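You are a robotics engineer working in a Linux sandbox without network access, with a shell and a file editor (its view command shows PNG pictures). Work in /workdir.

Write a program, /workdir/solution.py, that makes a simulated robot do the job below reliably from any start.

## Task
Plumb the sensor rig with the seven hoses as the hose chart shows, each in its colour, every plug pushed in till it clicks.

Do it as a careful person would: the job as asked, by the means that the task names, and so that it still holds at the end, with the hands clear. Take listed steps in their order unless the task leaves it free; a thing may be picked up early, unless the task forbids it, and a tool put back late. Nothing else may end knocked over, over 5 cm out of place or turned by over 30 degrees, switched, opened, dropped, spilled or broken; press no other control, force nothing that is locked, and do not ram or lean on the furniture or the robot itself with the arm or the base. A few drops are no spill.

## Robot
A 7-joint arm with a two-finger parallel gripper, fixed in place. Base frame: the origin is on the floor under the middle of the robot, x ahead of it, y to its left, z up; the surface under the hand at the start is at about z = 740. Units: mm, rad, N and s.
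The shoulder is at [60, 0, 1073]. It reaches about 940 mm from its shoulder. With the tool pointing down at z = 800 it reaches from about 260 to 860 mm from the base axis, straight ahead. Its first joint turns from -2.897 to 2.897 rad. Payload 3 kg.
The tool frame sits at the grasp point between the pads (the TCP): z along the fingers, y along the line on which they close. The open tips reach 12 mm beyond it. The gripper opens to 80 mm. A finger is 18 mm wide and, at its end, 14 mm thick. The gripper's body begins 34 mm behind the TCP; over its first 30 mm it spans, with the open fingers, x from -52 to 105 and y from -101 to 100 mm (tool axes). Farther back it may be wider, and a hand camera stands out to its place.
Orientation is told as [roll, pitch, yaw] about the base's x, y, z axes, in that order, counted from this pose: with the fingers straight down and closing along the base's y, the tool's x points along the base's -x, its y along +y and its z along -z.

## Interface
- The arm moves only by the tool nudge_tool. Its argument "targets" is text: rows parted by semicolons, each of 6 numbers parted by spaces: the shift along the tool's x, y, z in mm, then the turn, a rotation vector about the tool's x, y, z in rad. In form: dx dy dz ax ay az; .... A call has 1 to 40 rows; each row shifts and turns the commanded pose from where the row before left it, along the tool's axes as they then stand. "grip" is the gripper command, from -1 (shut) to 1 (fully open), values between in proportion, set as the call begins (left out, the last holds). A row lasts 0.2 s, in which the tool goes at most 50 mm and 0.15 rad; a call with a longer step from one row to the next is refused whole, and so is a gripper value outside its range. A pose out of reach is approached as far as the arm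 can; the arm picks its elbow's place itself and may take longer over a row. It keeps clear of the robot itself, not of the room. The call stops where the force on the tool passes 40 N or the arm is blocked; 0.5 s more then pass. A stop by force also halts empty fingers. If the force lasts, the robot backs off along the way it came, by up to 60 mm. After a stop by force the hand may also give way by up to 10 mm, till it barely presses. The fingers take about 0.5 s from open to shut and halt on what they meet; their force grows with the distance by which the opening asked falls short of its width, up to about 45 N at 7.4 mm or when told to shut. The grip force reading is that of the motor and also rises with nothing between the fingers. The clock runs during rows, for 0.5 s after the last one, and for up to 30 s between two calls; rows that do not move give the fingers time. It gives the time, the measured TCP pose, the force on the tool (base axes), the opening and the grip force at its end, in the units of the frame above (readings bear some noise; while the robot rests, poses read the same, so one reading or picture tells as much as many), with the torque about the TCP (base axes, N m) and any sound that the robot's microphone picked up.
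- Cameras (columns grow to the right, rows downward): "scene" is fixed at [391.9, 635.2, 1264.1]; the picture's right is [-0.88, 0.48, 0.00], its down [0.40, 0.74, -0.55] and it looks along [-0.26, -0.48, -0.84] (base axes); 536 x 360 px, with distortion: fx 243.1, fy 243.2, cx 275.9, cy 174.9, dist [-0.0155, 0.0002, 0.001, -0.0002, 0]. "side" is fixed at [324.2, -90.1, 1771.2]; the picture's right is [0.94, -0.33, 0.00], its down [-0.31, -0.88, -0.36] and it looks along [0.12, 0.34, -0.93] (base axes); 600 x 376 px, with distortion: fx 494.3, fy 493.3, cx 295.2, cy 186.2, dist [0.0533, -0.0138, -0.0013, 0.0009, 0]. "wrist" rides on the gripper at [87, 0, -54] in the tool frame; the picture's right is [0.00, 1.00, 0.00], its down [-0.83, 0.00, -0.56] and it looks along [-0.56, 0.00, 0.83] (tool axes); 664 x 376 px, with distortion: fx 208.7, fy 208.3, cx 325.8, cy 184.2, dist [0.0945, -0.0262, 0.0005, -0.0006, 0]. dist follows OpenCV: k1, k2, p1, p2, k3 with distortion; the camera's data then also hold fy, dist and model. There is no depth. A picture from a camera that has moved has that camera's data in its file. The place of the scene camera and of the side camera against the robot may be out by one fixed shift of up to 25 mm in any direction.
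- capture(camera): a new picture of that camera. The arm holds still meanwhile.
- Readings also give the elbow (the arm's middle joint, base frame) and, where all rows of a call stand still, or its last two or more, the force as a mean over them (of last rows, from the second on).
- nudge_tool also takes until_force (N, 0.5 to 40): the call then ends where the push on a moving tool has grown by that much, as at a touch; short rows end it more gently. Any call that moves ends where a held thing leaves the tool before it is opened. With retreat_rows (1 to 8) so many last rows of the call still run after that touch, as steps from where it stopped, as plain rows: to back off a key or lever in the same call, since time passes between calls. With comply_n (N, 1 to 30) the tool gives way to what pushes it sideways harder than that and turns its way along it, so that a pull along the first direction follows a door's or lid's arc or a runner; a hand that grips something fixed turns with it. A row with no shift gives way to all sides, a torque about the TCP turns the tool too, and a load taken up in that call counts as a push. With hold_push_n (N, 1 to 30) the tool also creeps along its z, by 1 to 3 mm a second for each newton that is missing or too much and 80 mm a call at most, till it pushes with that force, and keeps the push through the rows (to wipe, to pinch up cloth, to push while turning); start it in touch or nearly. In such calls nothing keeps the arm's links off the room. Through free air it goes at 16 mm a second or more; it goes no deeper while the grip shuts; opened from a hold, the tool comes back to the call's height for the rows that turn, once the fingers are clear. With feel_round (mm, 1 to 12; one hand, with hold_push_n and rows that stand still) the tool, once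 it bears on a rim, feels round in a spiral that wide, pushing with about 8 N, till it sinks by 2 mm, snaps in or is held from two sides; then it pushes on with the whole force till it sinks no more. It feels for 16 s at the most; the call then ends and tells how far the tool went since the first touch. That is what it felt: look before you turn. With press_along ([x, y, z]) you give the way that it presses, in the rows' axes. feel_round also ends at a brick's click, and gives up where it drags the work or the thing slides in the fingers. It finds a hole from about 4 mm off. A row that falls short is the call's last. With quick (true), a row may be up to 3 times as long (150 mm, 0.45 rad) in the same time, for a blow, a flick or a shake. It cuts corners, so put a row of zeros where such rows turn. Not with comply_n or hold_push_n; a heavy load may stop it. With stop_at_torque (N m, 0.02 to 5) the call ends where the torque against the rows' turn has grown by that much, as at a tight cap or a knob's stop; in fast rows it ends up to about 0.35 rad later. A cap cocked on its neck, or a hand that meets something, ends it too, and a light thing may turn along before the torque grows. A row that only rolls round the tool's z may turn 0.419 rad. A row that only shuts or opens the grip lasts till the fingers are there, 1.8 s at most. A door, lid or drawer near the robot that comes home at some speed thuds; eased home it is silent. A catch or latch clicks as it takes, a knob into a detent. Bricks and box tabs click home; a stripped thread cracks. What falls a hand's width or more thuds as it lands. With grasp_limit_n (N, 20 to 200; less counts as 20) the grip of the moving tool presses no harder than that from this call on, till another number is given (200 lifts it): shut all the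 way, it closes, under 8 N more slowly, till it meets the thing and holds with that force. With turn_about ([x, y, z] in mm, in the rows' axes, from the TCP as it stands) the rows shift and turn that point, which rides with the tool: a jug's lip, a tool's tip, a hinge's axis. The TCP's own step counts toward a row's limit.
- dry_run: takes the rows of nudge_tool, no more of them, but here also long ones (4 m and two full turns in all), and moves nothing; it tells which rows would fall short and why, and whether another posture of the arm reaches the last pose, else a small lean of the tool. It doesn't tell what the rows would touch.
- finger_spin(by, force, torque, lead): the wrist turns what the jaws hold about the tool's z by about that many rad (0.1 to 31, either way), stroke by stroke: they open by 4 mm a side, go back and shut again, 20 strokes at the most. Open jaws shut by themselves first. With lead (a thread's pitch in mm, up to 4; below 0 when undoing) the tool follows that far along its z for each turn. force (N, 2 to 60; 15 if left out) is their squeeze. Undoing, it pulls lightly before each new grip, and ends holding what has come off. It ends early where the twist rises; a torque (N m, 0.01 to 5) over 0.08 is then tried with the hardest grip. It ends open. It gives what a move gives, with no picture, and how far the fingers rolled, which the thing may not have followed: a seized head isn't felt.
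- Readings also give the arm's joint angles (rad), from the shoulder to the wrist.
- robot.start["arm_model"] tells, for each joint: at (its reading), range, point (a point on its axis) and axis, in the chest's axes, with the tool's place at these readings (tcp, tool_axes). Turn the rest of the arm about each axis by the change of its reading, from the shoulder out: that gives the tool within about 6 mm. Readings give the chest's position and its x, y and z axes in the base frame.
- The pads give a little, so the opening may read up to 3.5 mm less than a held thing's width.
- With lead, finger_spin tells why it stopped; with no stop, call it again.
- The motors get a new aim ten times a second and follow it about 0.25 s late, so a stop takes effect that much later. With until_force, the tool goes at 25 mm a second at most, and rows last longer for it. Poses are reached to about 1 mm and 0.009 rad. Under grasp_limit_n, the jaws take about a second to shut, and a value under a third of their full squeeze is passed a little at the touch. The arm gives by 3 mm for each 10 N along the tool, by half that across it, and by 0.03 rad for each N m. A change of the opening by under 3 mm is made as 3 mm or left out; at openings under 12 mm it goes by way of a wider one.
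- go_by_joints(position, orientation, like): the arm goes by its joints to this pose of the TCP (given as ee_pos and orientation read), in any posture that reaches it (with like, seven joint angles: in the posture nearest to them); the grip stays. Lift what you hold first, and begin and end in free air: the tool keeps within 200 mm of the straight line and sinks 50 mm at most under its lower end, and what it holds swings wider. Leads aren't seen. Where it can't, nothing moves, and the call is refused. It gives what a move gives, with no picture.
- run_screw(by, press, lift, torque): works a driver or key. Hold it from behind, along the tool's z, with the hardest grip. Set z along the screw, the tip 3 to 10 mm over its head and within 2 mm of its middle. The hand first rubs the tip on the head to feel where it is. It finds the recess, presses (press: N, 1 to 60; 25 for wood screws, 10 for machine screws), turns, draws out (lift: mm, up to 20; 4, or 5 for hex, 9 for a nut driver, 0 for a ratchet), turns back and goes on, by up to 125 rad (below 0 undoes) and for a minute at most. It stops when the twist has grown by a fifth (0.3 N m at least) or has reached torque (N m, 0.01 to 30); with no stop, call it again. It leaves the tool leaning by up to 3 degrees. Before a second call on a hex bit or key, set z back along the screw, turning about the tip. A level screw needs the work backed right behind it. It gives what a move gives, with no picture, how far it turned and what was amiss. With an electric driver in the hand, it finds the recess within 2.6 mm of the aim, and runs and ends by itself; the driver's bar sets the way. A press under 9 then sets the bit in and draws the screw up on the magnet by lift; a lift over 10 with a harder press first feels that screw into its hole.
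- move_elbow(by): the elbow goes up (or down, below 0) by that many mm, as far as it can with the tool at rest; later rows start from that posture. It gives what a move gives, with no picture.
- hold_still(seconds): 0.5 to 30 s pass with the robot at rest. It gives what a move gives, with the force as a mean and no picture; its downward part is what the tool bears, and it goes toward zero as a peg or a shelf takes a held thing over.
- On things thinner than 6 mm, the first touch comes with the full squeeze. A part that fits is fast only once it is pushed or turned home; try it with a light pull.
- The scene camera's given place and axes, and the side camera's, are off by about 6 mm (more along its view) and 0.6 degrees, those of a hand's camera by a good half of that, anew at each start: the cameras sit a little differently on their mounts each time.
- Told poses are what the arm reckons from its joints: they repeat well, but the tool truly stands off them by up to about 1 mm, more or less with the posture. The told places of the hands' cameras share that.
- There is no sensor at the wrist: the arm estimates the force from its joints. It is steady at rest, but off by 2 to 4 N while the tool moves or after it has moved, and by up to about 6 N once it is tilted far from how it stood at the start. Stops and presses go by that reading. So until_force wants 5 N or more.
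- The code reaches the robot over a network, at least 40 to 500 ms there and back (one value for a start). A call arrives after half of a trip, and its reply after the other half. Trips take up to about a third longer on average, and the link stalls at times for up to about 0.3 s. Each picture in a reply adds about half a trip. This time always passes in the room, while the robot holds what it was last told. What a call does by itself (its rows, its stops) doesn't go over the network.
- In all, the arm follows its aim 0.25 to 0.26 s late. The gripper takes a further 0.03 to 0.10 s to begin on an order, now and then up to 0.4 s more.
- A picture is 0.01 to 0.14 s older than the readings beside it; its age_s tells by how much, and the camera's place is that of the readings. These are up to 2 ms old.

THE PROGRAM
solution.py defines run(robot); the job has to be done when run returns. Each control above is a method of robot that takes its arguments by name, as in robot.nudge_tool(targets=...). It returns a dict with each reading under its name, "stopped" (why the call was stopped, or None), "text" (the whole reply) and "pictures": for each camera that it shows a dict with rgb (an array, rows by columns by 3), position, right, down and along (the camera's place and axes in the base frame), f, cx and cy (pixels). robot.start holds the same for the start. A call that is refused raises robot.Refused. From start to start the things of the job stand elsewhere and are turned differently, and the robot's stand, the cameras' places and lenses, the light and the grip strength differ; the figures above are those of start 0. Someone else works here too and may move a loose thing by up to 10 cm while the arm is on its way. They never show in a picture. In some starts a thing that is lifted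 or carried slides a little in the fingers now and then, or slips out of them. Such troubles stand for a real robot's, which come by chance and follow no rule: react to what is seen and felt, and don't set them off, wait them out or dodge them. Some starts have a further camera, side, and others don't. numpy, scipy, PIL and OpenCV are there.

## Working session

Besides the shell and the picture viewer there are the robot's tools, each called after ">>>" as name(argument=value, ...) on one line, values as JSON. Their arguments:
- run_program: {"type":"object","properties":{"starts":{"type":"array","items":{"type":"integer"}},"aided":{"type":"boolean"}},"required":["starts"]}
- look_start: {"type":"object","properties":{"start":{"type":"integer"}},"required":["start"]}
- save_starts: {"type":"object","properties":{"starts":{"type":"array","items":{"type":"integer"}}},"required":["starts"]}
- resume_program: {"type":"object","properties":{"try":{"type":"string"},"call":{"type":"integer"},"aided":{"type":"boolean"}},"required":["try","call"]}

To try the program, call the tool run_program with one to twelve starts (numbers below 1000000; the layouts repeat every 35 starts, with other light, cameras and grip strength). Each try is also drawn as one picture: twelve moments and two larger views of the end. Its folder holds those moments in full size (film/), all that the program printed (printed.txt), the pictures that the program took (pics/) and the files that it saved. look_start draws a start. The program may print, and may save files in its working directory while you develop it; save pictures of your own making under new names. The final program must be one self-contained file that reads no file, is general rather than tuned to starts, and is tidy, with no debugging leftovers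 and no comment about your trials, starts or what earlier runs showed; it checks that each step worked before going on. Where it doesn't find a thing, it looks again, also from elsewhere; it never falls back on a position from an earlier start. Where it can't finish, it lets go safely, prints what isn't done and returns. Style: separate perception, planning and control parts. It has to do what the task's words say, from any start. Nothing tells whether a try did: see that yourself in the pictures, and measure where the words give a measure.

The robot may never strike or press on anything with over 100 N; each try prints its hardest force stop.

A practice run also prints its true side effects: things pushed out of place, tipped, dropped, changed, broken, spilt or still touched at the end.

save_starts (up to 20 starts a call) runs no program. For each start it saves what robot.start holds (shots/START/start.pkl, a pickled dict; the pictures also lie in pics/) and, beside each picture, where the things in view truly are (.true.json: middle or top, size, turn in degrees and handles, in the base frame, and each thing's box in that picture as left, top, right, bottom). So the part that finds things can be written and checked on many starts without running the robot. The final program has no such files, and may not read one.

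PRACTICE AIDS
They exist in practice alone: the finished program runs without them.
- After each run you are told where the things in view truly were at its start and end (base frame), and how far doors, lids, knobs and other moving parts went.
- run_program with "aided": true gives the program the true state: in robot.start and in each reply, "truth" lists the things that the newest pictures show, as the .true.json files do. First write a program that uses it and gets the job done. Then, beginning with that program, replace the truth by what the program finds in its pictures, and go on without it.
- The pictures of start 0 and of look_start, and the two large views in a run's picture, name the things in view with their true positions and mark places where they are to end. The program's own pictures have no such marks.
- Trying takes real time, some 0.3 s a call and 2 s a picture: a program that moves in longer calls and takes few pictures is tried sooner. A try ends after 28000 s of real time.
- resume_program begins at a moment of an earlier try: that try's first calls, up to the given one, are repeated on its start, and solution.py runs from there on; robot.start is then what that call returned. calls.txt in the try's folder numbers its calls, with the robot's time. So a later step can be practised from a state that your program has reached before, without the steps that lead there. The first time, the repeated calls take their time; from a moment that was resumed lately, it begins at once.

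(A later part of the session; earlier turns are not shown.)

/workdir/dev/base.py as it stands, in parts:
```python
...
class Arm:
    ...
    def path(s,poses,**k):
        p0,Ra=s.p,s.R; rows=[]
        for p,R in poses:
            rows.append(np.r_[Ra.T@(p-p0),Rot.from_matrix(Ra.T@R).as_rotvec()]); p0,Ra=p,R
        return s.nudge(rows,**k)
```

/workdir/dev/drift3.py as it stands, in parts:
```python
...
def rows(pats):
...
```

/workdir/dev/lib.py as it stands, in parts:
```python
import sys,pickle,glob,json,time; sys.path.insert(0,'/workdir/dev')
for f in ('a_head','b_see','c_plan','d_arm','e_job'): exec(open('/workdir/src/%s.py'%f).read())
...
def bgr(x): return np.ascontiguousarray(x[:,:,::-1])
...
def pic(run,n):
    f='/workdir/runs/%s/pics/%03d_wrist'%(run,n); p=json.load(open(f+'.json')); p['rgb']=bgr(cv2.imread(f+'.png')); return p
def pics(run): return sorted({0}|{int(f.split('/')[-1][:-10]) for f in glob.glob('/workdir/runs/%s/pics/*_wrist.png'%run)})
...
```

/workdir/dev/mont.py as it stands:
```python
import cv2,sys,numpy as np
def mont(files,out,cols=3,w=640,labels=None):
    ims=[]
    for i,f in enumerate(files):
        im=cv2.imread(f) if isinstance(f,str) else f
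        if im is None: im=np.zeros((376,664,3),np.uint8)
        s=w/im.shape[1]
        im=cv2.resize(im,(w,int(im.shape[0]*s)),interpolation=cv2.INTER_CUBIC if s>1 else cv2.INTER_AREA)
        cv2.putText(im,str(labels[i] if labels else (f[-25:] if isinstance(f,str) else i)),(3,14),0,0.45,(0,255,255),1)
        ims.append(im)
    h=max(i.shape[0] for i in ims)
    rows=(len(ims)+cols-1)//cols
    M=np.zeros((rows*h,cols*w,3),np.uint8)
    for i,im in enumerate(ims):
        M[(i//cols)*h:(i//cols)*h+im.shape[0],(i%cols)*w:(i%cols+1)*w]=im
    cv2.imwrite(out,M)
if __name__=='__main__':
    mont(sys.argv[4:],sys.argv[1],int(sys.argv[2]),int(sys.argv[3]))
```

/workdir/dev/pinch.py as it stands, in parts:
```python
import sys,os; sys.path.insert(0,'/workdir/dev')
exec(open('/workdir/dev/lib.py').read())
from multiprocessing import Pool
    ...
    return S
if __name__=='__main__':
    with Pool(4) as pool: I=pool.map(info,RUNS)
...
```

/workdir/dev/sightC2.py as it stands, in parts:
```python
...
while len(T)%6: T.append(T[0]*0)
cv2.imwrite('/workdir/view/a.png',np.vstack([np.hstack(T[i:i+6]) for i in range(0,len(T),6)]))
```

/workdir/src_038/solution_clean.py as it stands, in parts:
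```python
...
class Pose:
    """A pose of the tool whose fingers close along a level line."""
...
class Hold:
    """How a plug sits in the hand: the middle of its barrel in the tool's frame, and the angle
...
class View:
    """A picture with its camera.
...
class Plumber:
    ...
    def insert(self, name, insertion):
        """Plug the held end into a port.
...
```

>>> run_program(starts=[157523,367527,140015,280021,678204,210024,614430,741976], aided=true)

```text
start 157523: the program ran to its end; ended at 582 s after 339 calls; force stops 0; side effects: rig hose yellow4 a is still touched; picture: runs/041_start157523/film.png
truly, at the start (base frame, mm): red hose middle [268.0, 387.0, 751.0]; red hose plug middle [316.0, 306.0, 754.0], turned 42.0 degrees; red hose plug middle [344.0, 332.0, 754.0], turned -137.0 degrees; white hose middle [835.0, -12.0, 751.0]; white hose plug middle [754.0, 36.0, 754.0], turned -132.0 degrees; white hose plug middle [780.0, 64.0, 754.0], turned 47.0 degrees; white hose middle [774.0, -79.0, 751.0]; white hose plug middle [693.0, -31.0, 754.0], turned -132.0 degrees; white hose plug middle [719.0, -3.0, 754.0], turned 47.0 degrees; white hose middle [713.0, -145.0, 751.0]; white hose plug middle [633.0, -97.0, 754.0], turned -132.0 degrees; white hose plug middle [658.0, -69.0, 754.0], turned 47.0 degrees; yellow hose middle [215.0, 338.0, 751.0]; yellow hose plug middle [263.0, 258.0, 754.0], turned -136.0 degrees; yellow hose plug middle [291.0, 283.0, 754.0], turned -136.0 degrees; green hose middle [375.0, 484.0, 751.0]
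truly, at the end (base frame, mm): red hose middle [268.0, 387.0, 751.0]; red hose plug middle [316.0, 306.0, 755.0], turned 42.0 degrees; red hose plug middle [344.0, 332.0, 755.0], turned -138.0 degrees; white hose middle [835.0, -12.0, 751.0]; white hose plug middle [754.0, 36.0, 755.0], turned 48.0 degrees; white hose plug middle [780.0, 64.0, 755.0], turned 48.0 degrees; white hose middle [774.0, -79.0, 751.0]; white hose plug middle [693.0, -31.0, 755.0], turned 48.0 degrees; white hose plug middle [719.0, -3.0, 755.0], turned 48.0 degrees; white hose middle [593.0, 150.0, 828.0]; white hose plug middle [686.0, 111.0, 809.0], turned 104.0 degrees; white hose plug middle [490.0, 194.0, 806.0], turned 105.0 degrees; yellow hose middle [589.0, 13.0, 875.0]; yellow hose plug middle [534.0, 80.0, 913.0], turned -59.0 degrees; yellow hose plug middle [589.0, -89.0, 763.0], turned 122.0 degrees; green hose middle [375.0, 484.0, 751.0]
^^^^^^^^^^^^^^^^^^^^^^^^^^
  File "solution.py", line 1952, in _seat
    raise _Cap
<run_path>._Cap

seated 4AHV

start 367527: the program ran to its end; ended at 652 s after 343 calls; force stops 0; side effects: rig hose yellow4 a is still touched; picture: runs/041_start367527/film.png
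truly, at the start (base frame, mm): red hose middle [272.0, 407.0, 751.0]; red hose plug middle [327.0, 330.0, 754.0], turned 47.0 degrees; red hose plug middle [353.0, 359.0, 754.0], turned -132.0 degrees; white hose middle [830.0, -20.0, 751.0]; white hose plug middle [757.0, 39.0, 754.0], turned -140.0 degrees; white hose plug middle [787.0, 63.0, 754.0], turned 39.0 degrees; white hose middle [760.0, -77.0, 751.0]; white hose plug middle [687.0, -18.0, 754.0], turned -140.0 degrees; white hose plug middle [717.0, 6.0, 754.0], turned 39.0 degrees; white hose middle [691.0, -134.0, 751.0]; white hose plug middle [618.0, -75.0, 754.0], turned -140.0 degrees; white hose plug middle [647.0, -51.0, 754.0], turned 39.0 degrees; yellow hose middle [223.0, 353.0, 751.0]; yellow hose plug middle [279.0, 277.0, 754.0], turned -131.0 degrees; yellow hose plug middle [304.0, 305.0, 754.0], turned -131.0 degrees; green hose middle [369.0, 512.0, 751.0]
truly, at the end (base frame, mm): red hose middle [272.0, 407.0, 751.0]; red hose plug middle [327.0, 330.0, 754.0], turned 47.0 degrees; red hose plug middle [353.0, 359.0, 754.0], turned -132.0 degrees; white hose middle [830.0, -20.0, 751.0]; white hose plug middle [757.0, 39.0, 755.0], turned -142.0 degrees; white hose plug middle [787.0, 63.0, 755.0], turned 40.0 degrees; white hose middle [760.0, -77.0, 751.0]; white hose plug middle [687.0, -18.0, 755.0], turned -142.0 degrees; white hose plug middle [717.0, 6.0, 755.0], turned 40.0 degrees; white hose middle [591.0, 172.0, 830.0]; white hose plug middle [688.0, 139.0, 810.0], turned 104.0 degrees; white hose plug middle [484.0, 198.0, 805.0], turned 127.0 degrees; yellow hose middle [589.0, 24.0, 871.0]; yellow hose plug middle [543.0, 93.0, 912.0], turned -78.0 degrees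; yellow hose plug middle [585.0, -82.0, 762.0], turned 130.0 degrees; green hose middle [370.0, 513.0, 751.0]
^^^^^^^^^^^^^^^^^^^^^^^^^^
  File "solution.py", line 1952, in _seat
    raise _Cap
<run_path>._Cap

seated 4AHV

start 140015: the program ran to its end; ended at 600 s after 341 calls; force stops 0; side effects: rig hose yellow4 a is still touched; picture: runs/041_start140015/film.png
truly, at the start (base frame, mm): red hose middle [583.0, 228.0, 751.0]; red hose plug middle [562.0, 136.0, 754.0], turned -2.0 degrees; red hose plug middle [600.0, 136.0, 754.0], turned 179.0 degrees; white hose middle [698.0, -444.0, 751.0]; white hose plug middle [682.0, -351.0, 754.0], turned 179.0 degrees; white hose plug middle [720.0, -352.0, 754.0], turned -2.0 degrees; white hose middle [608.0, -440.0, 751.0]; white hose plug middle [592.0, -347.0, 754.0], turned 179.0 degrees; white hose plug middle [630.0, -349.0, 754.0], turned -2.0 degrees; white hose middle [518.0, -437.0, 751.0]; white hose plug middle [502.0, -344.0, 754.0], turned 179.0 degrees; white hose plug middle [540.0, -345.0, 754.0], turned -2.0 degrees; yellow hose middle [511.0, 229.0, 751.0]; yellow hose plug middle [490.0, 138.0, 754.0], turned -180.0 degrees; yellow hose plug middle [528.0, 137.0, 754.0], turned 180.0 degrees; green hose middle [727.0, 224.0, 751.0]
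truly, at the end (base frame, mm): red hose middle [583.0, 228.0, 751.0]; red hose plug middle [562.0, 136.0, 755.0], turned -1.0 degrees; red hose plug middle [600.0, 136.0, 755.0], turned 178.0 degrees; white hose middle [698.0, -444.0, 751.0]; white hose plug middle [682.0, -350.0, 755.0], turned 177.0 degrees; white hose plug middle [720.0, -352.0, 755.0], turned -1.0 degrees; white hose middle [608.0, -440.0, 751.0]; white hose plug middle [592.0, -347.0, 755.0], turned 177.0 degrees; white hose plug middle [630.0, -348.0, 755.0], turned -1.0 degrees; white hose middle [658.0, -149.0, 829.0]; white hose plug middle [692.0, -244.0, 809.0], turned 59.0 degrees; white hose plug middle [625.0, -43.0, 805.0], turned 54.0 degrees; yellow hose middle [556.0, -239.0, 878.0]; yellow hose plug middle [571.0, -155.0, 916.0], turned -108.0 degrees; yellow hose plug middle [480.0, -303.0, 763.0], turned 70.0 degrees; green hose middle [727.0, 224.0, 751.0]
^^^^^^^^^^^^^^^^^^^^^^^^^^
  File "solution.py", line 1952, in _seat
    raise _Cap
<run_path>._Cap

seated 4AHV

start 280021: the program ran to its end; ended at 759 s after 385 calls; force stops 0; side effects: rig hose yellow4 b is still touched; picture: runs/041_start280021/film.png
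truly, at the start (base frame, mm): red hose middle [403.0, 168.0, 751.0]; red hose plug middle [387.0, 76.0, 754.0], turned 1.0 degrees; red hose plug middle [425.0, 77.0, 754.0], turned -178.0 degrees; white hose middle [557.0, -475.0, 751.0]; white hose plug middle [541.0, -383.0, 754.0], turned 179.0 degrees; white hose plug middle [579.0, -384.0, 754.0], turned -2.0 degrees; white hose middle [468.0, -472.0, 751.0]; white hose plug middle [451.0, -380.0, 754.0], turned 179.0 degrees; white hose plug middle [489.0, -381.0, 754.0], turned -2.0 degrees; white hose middle [378.0, -470.0, 751.0]; white hose plug middle [361.0, -377.0, 754.0], turned 179.0 degrees; white hose plug middle [399.0, -378.0, 754.0], turned -2.0 degrees; yellow hose middle [331.0, 166.0, 751.0]; yellow hose plug middle [315.0, 74.0, 754.0], turned -177.0 degrees; yellow hose plug middle [353.0, 75.0, 754.0], turned -177.0 degrees; green hose middle [547.0, 172.0, 751.0]
truly, at the end (base frame, mm): red hose middle [403.0, 168.0, 751.0]; red hose plug middle [387.0, 76.0, 754.0], turned 1.0 degrees; red hose plug middle [425.0, 77.0, 754.0], turned -178.0 degrees; white hose middle [510.0, -193.0, 820.0]; white hose plug middle [574.0, -273.0, 809.0], turned 144.0 degrees; white hose plug middle [462.0, -92.0, 806.0], turned 71.0 degrees; white hose middle [468.0, -473.0, 751.0]; white hose plug middle [451.0, -380.0, 755.0], turned 178.0 degrees; white hose plug middle [490.0, -381.0, 755.0], turned 178.0 degrees; white hose middle [378.0, -470.0, 751.0]; white hose plug middle [362.0, -377.0, 755.0], turned 178.0 degrees; white hose plug middle [400.0, -378.0, 755.0], turned 178.0 degrees; yellow hose middle [463.0, -175.0, 942.0]; yellow hose plug middle [495.0, -130.0, 806.0], turned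 88.0 degrees; yellow hose plug middle [437.0, -210.0, 993.0], turned 81.0 degrees; green hose middle [547.0, 172.0, 751.0]
^^^^^^^^^^^^^^^^^^^^^^^^^^
  File "solution.py", line 1952, in _seat
    raise _Cap
<run_path>._Cap

seated 24AHV

start 678204: the program ran to its end; ended at 608 s after 336 calls; force stops 0; side effects: rig hose yellow4 a is still touched; picture: runs/041_start678204/film.png
truly, at the start (base frame, mm): red hose middle [248.0, 480.0, 751.0]; red hose plug middle [313.0, 412.0, 754.0], turned 55.0 degrees; red hose plug middle [335.0, 443.0, 754.0], turned -124.0 degrees; white hose middle [805.0, 115.0, 751.0]; white hose plug middle [726.0, 166.0, 754.0], turned -134.0 degrees; white hose plug middle [753.0, 193.0, 754.0], turned 45.0 degrees; white hose middle [741.0, 51.0, 751.0]; white hose plug middle [662.0, 102.0, 754.0], turned -134.0 degrees; white hose plug middle [689.0, 129.0, 754.0], turned 45.0 degrees; white hose middle [678.0, -13.0, 751.0]; white hose plug middle [599.0, 38.0, 754.0], turned -134.0 degrees; white hose plug middle [626.0, 65.0, 754.0], turned 45.0 degrees; yellow hose middle [207.0, 420.0, 751.0]; yellow hose plug middle [273.0, 353.0, 754.0], turned -123.0 degrees; yellow hose plug middle [294.0, 384.0, 754.0], turned -123.0 degrees; green hose middle [330.0, 598.0, 751.0]
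truly, at the end (base frame, mm): red hose middle [248.0, 480.0, 751.0]; red hose plug middle [313.0, 412.0, 755.0], turned 57.0 degrees; red hose plug middle [335.0, 443.0, 755.0], turned -125.0 degrees; white hose middle [805.0, 115.0, 751.0]; white hose plug middle [726.0, 166.0, 754.0], turned -134.0 degrees; white hose plug middle [753.0, 193.0, 754.0], turned 45.0 degrees; white hose middle [742.0, 51.0, 751.0]; white hose plug middle [663.0, 102.0, 755.0], turned 45.0 degrees; white hose plug middle [689.0, 129.0, 754.0], turned 45.0 degrees; white hose middle [578.0, 276.0, 833.0]; white hose plug middle [677.0, 250.0, 810.0], turned 109.0 degrees; white hose plug middle [468.0, 290.0, 806.0], turned 136.0 degrees; yellow hose middle [595.0, 122.0, 876.0]; yellow hose plug middle [538.0, 187.0, 916.0], turned -68.0 degrees; yellow hose plug middle [604.0, 20.0, 763.0], turned 127.0 degrees; green hose middle [330.0, 598.0, 751.0]
^^^^^^^^^^^^^^^^^^^^^^^^^^
  File "solution.py", line 1952, in _seat
    raise _Cap
<run_path>._Cap

seated 4AHV

start 210024: the program ran to its end; ended at 602 s after 329 calls; force stops 0; side effects: rig hose yellow4 a is still touched; picture: runs/041_start210024/film.png
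truly, at the start (base frame, mm): red hose middle [461.0, 121.0, 751.0]; red hose plug middle [447.0, 28.0, 754.0], turned 2.0 degrees; red hose plug middle [485.0, 30.0, 754.0], turned -177.0 degrees; white hose middle [608.0, -526.0, 751.0]; white hose plug middle [586.0, -435.0, 754.0], turned -178.0 degrees; white hose plug middle [624.0, -433.0, 754.0], turned 1.0 degrees; white hose middle [518.0, -529.0, 751.0]; white hose plug middle [496.0, -437.0, 754.0], turned -178.0 degrees; white hose plug middle [534.0, -436.0, 754.0], turned 1.0 degrees; white hose middle [428.0, -531.0, 751.0]; white hose plug middle [406.0, -440.0, 754.0], turned -178.0 degrees; white hose plug middle [444.0, -439.0, 754.0], turned 1.0 degrees; yellow hose middle [389.0, 117.0, 751.0]; yellow hose plug middle [375.0, 24.0, 754.0], turned -175.0 degrees; yellow hose plug middle [413.0, 26.0, 754.0], turned -176.0 degrees; green hose middle [605.0, 128.0, 751.0]
truly, at the end (base frame, mm): red hose middle [461.0, 121.0, 751.0]; red hose plug middle [447.0, 28.0, 755.0], turned 3.0 degrees; red hose plug middle [484.0, 30.0, 754.0], turned -177.0 degrees; white hose middle [608.0, -526.0, 751.0]; white hose plug middle [586.0, -435.0, 755.0], turned 5.0 degrees; white hose plug middle [624.0, -433.0, 755.0], turned 2.0 degrees; white hose middle [518.0, -529.0, 751.0]; white hose plug middle [496.0, -437.0, 755.0], turned 4.0 degrees; white hose plug middle [534.0, -436.0, 755.0], turned 2.0 degrees; white hose middle [521.0, -238.0, 828.0]; white hose plug middle [568.0, -328.0, 809.0], turned 69.0 degrees; white hose plug middle [474.0, -137.0, 807.0], turned 62.0 degrees; yellow hose middle [423.0, -329.0, 871.0]; yellow hose plug middle [436.0, -251.0, 914.0], turned -119.0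 degrees; yellow hose plug middle [346.0, -393.0, 755.0], turned 80.0 degrees; green hose middle [605.0, 128.0, 751.0]
^^^^^^^^^^^^^^^^^^^^^^^^^^
  File "solution.py", line 1952, in _seat
    raise _Cap
<run_path>._Cap

seated 4AHV

start 614430: the program ran to its end; ended at 642 s after 327 calls; force stops 0; side effects: rig hose yellow4 a is still touched; picture: runs/041_start614430/film.png
truly, at the start (base frame, mm): red hose middle [439.0, 204.0, 751.0]; red hose plug middle [413.0, 114.0, 754.0], turned -5.0 degrees; red hose plug middle [451.0, 111.0, 754.0], turned 176.0 degrees; white hose middle [536.0, -476.0, 751.0]; white hose plug middle [517.0, -384.0, 754.0], turned -179.0 degrees; white hose plug middle [555.0, -384.0, 754.0], turned 0.0 degrees; white hose middle [446.0, -476.0, 751.0]; white hose plug middle [427.0, -384.0, 754.0], turned -179.0 degrees; white hose plug middle [465.0, -384.0, 754.0], turned 0.0 degrees; white hose middle [356.0, -476.0, 751.0]; white hose plug middle [337.0, -384.0, 754.0], turned -179.0 degrees; white hose plug middle [375.0, -384.0, 754.0], turned 0.0 degrees; yellow hose middle [367.0, 210.0, 751.0]; yellow hose plug middle [341.0, 120.0, 754.0], turned 177.0 degrees; yellow hose plug middle [379.0, 117.0, 754.0], turned 177.0 degrees; green hose middle [583.0, 192.0, 751.0]
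truly, at the end (base frame, mm): red hose middle [439.0, 204.0, 751.0]; red hose plug middle [413.0, 114.0, 754.0], turned -5.0 degrees; red hose plug middle [451.0, 111.0, 754.0], turned 176.0 degrees; white hose middle [502.0, -203.0, 831.0]; white hose plug middle [561.0, -283.0, 810.0], turned 144.0 degrees; white hose plug middle [453.0, -100.0, 805.0], turned 71.0 degrees; white hose middle [446.0, -476.0, 751.0]; white hose plug middle [427.0, -384.0, 755.0], turned -174.0 degrees; white hose plug middle [464.0, -384.0, 754.0], turned 180.0 degrees; white hose middle [356.0, -476.0, 751.0]; white hose plug middle [337.0, -384.0, 755.0], turned -179.0 degrees; white hose plug middle [375.0, -384.0, 755.0], turned -1.0 degrees; yellow hose middle [471.0, -292.0, 876.0]; yellow hose plug middle [424.0, -218.0, 915.0], turned -67.0 degrees; yellow hose plug middle [473.0, -399.0, 763.0], turned 130.0 degrees; green hose middle [583.0, 192.0, 751.0]
^^^^^^^^^^^^^^^^^^^^^^^^^^
  File "solution.py", line 1952, in _seat
    raise _Cap
<run_path>._Cap

seated 4AHV

start 741976: the program ran to its end; ended at 624 s after 331 calls; force stops 0; side effects: rig hose yellow4 a is still touched; picture: runs/041_start741976/film.png
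truly, at the start (base frame, mm): red hose middle [278.0, 378.0, 751.0]; red hose plug middle [339.0, 306.0, 754.0], turned 51.0 degrees; red hose plug middle [362.0, 336.0, 754.0], turned -128.0 degrees; white hose middle [853.0, 8.0, 751.0]; white hose plug middle [774.0, 60.0, 754.0], turned -134.0 degrees; white hose plug middle [802.0, 87.0, 754.0], turned 44.0 degrees; white hose middle [789.0, -55.0, 751.0]; white hose plug middle [710.0, -3.0, 754.0], turned -134.0 degrees; white hose plug middle [738.0, 24.0, 754.0], turned 44.0 degrees; white hose middle [725.0, -118.0, 751.0]; white hose plug middle [646.0, -66.0, 754.0], turned -134.0 degrees; white hose plug middle [674.0, -40.0, 754.0], turned 44.0 degrees; yellow hose middle [234.0, 321.0, 751.0]; yellow hose plug middle [294.0, 249.0, 754.0], turned -126.0 degrees; yellow hose plug middle [318.0, 279.0, 754.0], turned -127.0 degrees; green hose middle [367.0, 491.0, 751.0]
truly, at the end (base frame, mm): red hose middle [278.0, 378.0, 751.0]; red hose plug middle [339.0, 306.0, 755.0], turned 50.0 degrees; red hose plug middle [362.0, 336.0, 755.0], turned -127.0 degrees; white hose middle [853.0, 8.0, 751.0]; white hose plug middle [775.0, 60.0, 755.0], turned -138.0 degrees; white hose plug middle [802.0, 87.0, 755.0], turned 48.0 degrees; white hose middle [789.0, -55.0, 751.0]; white hose plug middle [711.0, -3.0, 755.0], turned -138.0 degrees; white hose plug middle [738.0, 24.0, 755.0], turned 47.0 degrees; white hose middle [653.0, 191.0, 832.0]; white hose plug middle [748.0, 153.0, 809.0], turned 100.0 degrees; white hose plug middle [546.0, 219.0, 806.0], turned 128.0 degrees; yellow hose middle [648.0, 42.0, 873.0]; yellow hose plug middle [602.0, 110.0, 914.0], turned -78.0 degrees; yellow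 hose plug middle [640.0, -62.0, 762.0], turned 125.0 degrees; green hose middle [367.0, 491.0, 751.0]
^^^^^^^^^^^^^^^^^^^^^^^^^^
  File "solution.py", line 1952, in _seat
    raise _Cap
<run_path>._Cap

seated 4AHV
```

```bash
cd /workdir; cp src_038/solution_clean.py solution.py; grep -h "EXP" runs/041_*/log.txt | grep -v " pic " | cut -c1-100 | sort -k3 | head -30
cat > dev/expv.py <<'EOF'
import sys,os; sys.path.insert(0,'/workdir/dev')
exec(open('/workdir/dev/lib.py').read())
def load(run,tag):
    f='/workdir/runs/%s/exp_%s.pkl'%(run,tag)
    if not os.path.exists(f): return None
    tag,k,rgb,p,e,g,pos,h,t,c,lean,port,w=pickle.load(open(f,'rb')); p['rgb']=rgb
    return View(p,e,g,Pose(pos,h,t)),Hold(c,lean),port
if __name__=='__main__':
    R=sorted(r for r in os.listdir('/workdir/runs') if r[:3]==sys.argv[1]); rows=[]
    x0,y0,x1,y1,W=map(int,sys.argv[2:7]); H=W*(y1-y0)//(x1-x0)
    for tag in sys.argv[7:]:
        row=[]
        for run in R:
            x=load(run,tag)
            im=np.zeros((H,W,3),np.uint8) if x is None else cv2.resize((255*(bgr(x[0].rgb)[y0:y1,x0:x1]/255.)**0.7).astype(np.uint8),(W,H),interpolation=cv2.INTER_CUBIC)
            cv2.putText(im,run[9:]+' '+tag,(2,11),0,0.4,(0,255,255),1); row.append(im)
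        rows.append(np.hstack(row))
    cv2.imwrite('/workdir/view/a.png',np.vstack(rows))
EOF
python3 dev/expv.py 041 215 170 435 350 195 straight back20 back35 backright left40 stirback stirright stirround
```

```text
(no output)
```

View /workdir/view/a.png

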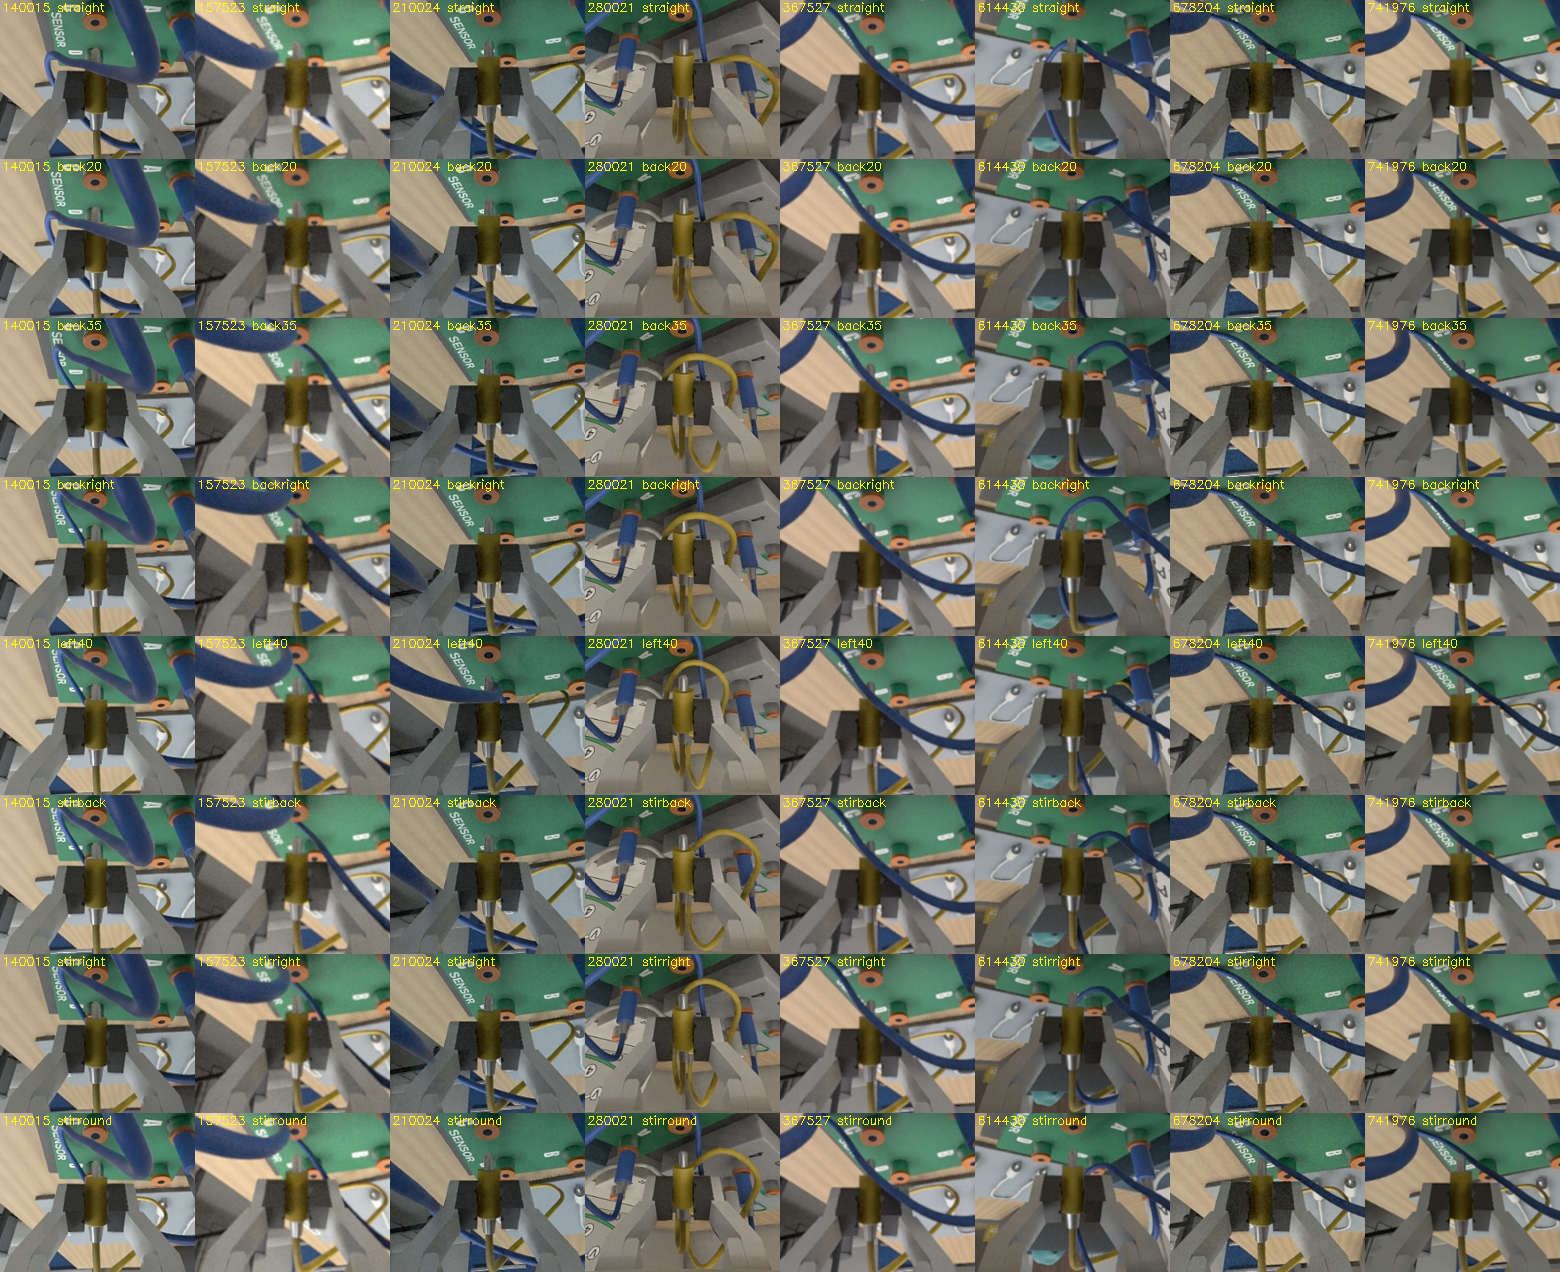

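```bash
cd /workdir; python3 dev/expv.py 041 235 170 415 330 195 hole_straight hole_stirback; cp view/a.png view/b.png;  python3 dev/expv.py 041 130 20 530 376 195 top0 top1 top2; python3 -c "
import cv2,numpy as np
cv2.imwrite('/workdir/view/a.png',np.vstack([cv2.imread('/workdir/view/b.png'),cv2.imread('/workdir/view/a.png')]))"; grep -h ">> insert \[[CA42]" runs/041_*/log.txt | cut -c1-70 | awk '{printf "%s %s %s | ", $4,$(NF-9+0),$0~/x/?"":""; print $0}' | cut -d'|' -f2 | cut -c10-75 | paste - - - | head -12
```

```text
> insert [A Ins(Pose([  37 -133   68] h122 t20))] call 162 q [	> insert [4 Ins(Pose([-23 -52  78] h122 t20))] call 208 q [-0.	> insert [C Ins(Pose([ -29 -140   67] h92 t10))] call 267 q [-
> insert [A Ins(Pose([  37 -133   68] h123 t20))] call 160 q [	> insert [4 Ins(Pose([-23 -52  78] h123 t20))] call 216 q [-0.	> insert [C Ins(Pose([ -36 -139   67] h73 t10))] call 266 q [ 
> insert [A Ins(Pose([  26 -138   67] h84 t15))] call 155 q [-	> insert [4 Ins(Pose([-23 -52  78] h124 t20))] call 203 q [-0.	> insert [C Ins(Pose([ -36 -140   67] h74 t10))] call 253 q [-
> insert [A Ins(Pose([  38 -132   68] h129 t20))] call 158 q [	> insert [4 Ins(Pose([-22 -51  78] h129 t20))] call 204 q [-0.	> insert [2 Ins(Pose([ 32 -21  78] h269 t20))] call 260 q [ 1.
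> insert [C Ins(Pose([ -18 -105   66] h229 t20))] call 309 q [	> insert [A Ins(Pose([  24 -138   67] h77 t15))] call 171 q [ 	> insert [4 Ins(Pose([-22 -51  78] h127 t20))] call 217 q [-0.
> insert [C Ins(Pose([ -38 -139   67] h67 t10))] call 268 q [ 	> insert [A Ins(Pose([  39 -132   68] h130 t20))] call 153 q [	> insert [4 Ins(Pose([-21 -51  78] h130 t20))] call 199 q [-0.
> insert [C Ins(Pose([ -22 -134   68] h120 t20))] call 250 q [	> insert [A Ins(Pose([  25 -138   67] h81 t15))] call 153 q [ 	> insert [4 Ins(Pose([-21 -50  78] h131 t20))] call 208 q [ 0.
> insert [C Ins(Pose([ -37 -139   67] h71 t10))] call 261 q [ 	> insert [A Ins(Pose([  25 -136   68] h79 t20))] call 160 q [ 	> insert [4 Ins(Pose([-22 -51  78] h129 t20))] call 206 q [ 0.
> insert [C Ins(Pose([ -38 -139   67] h69 t10))] call 257 q [ 		
```

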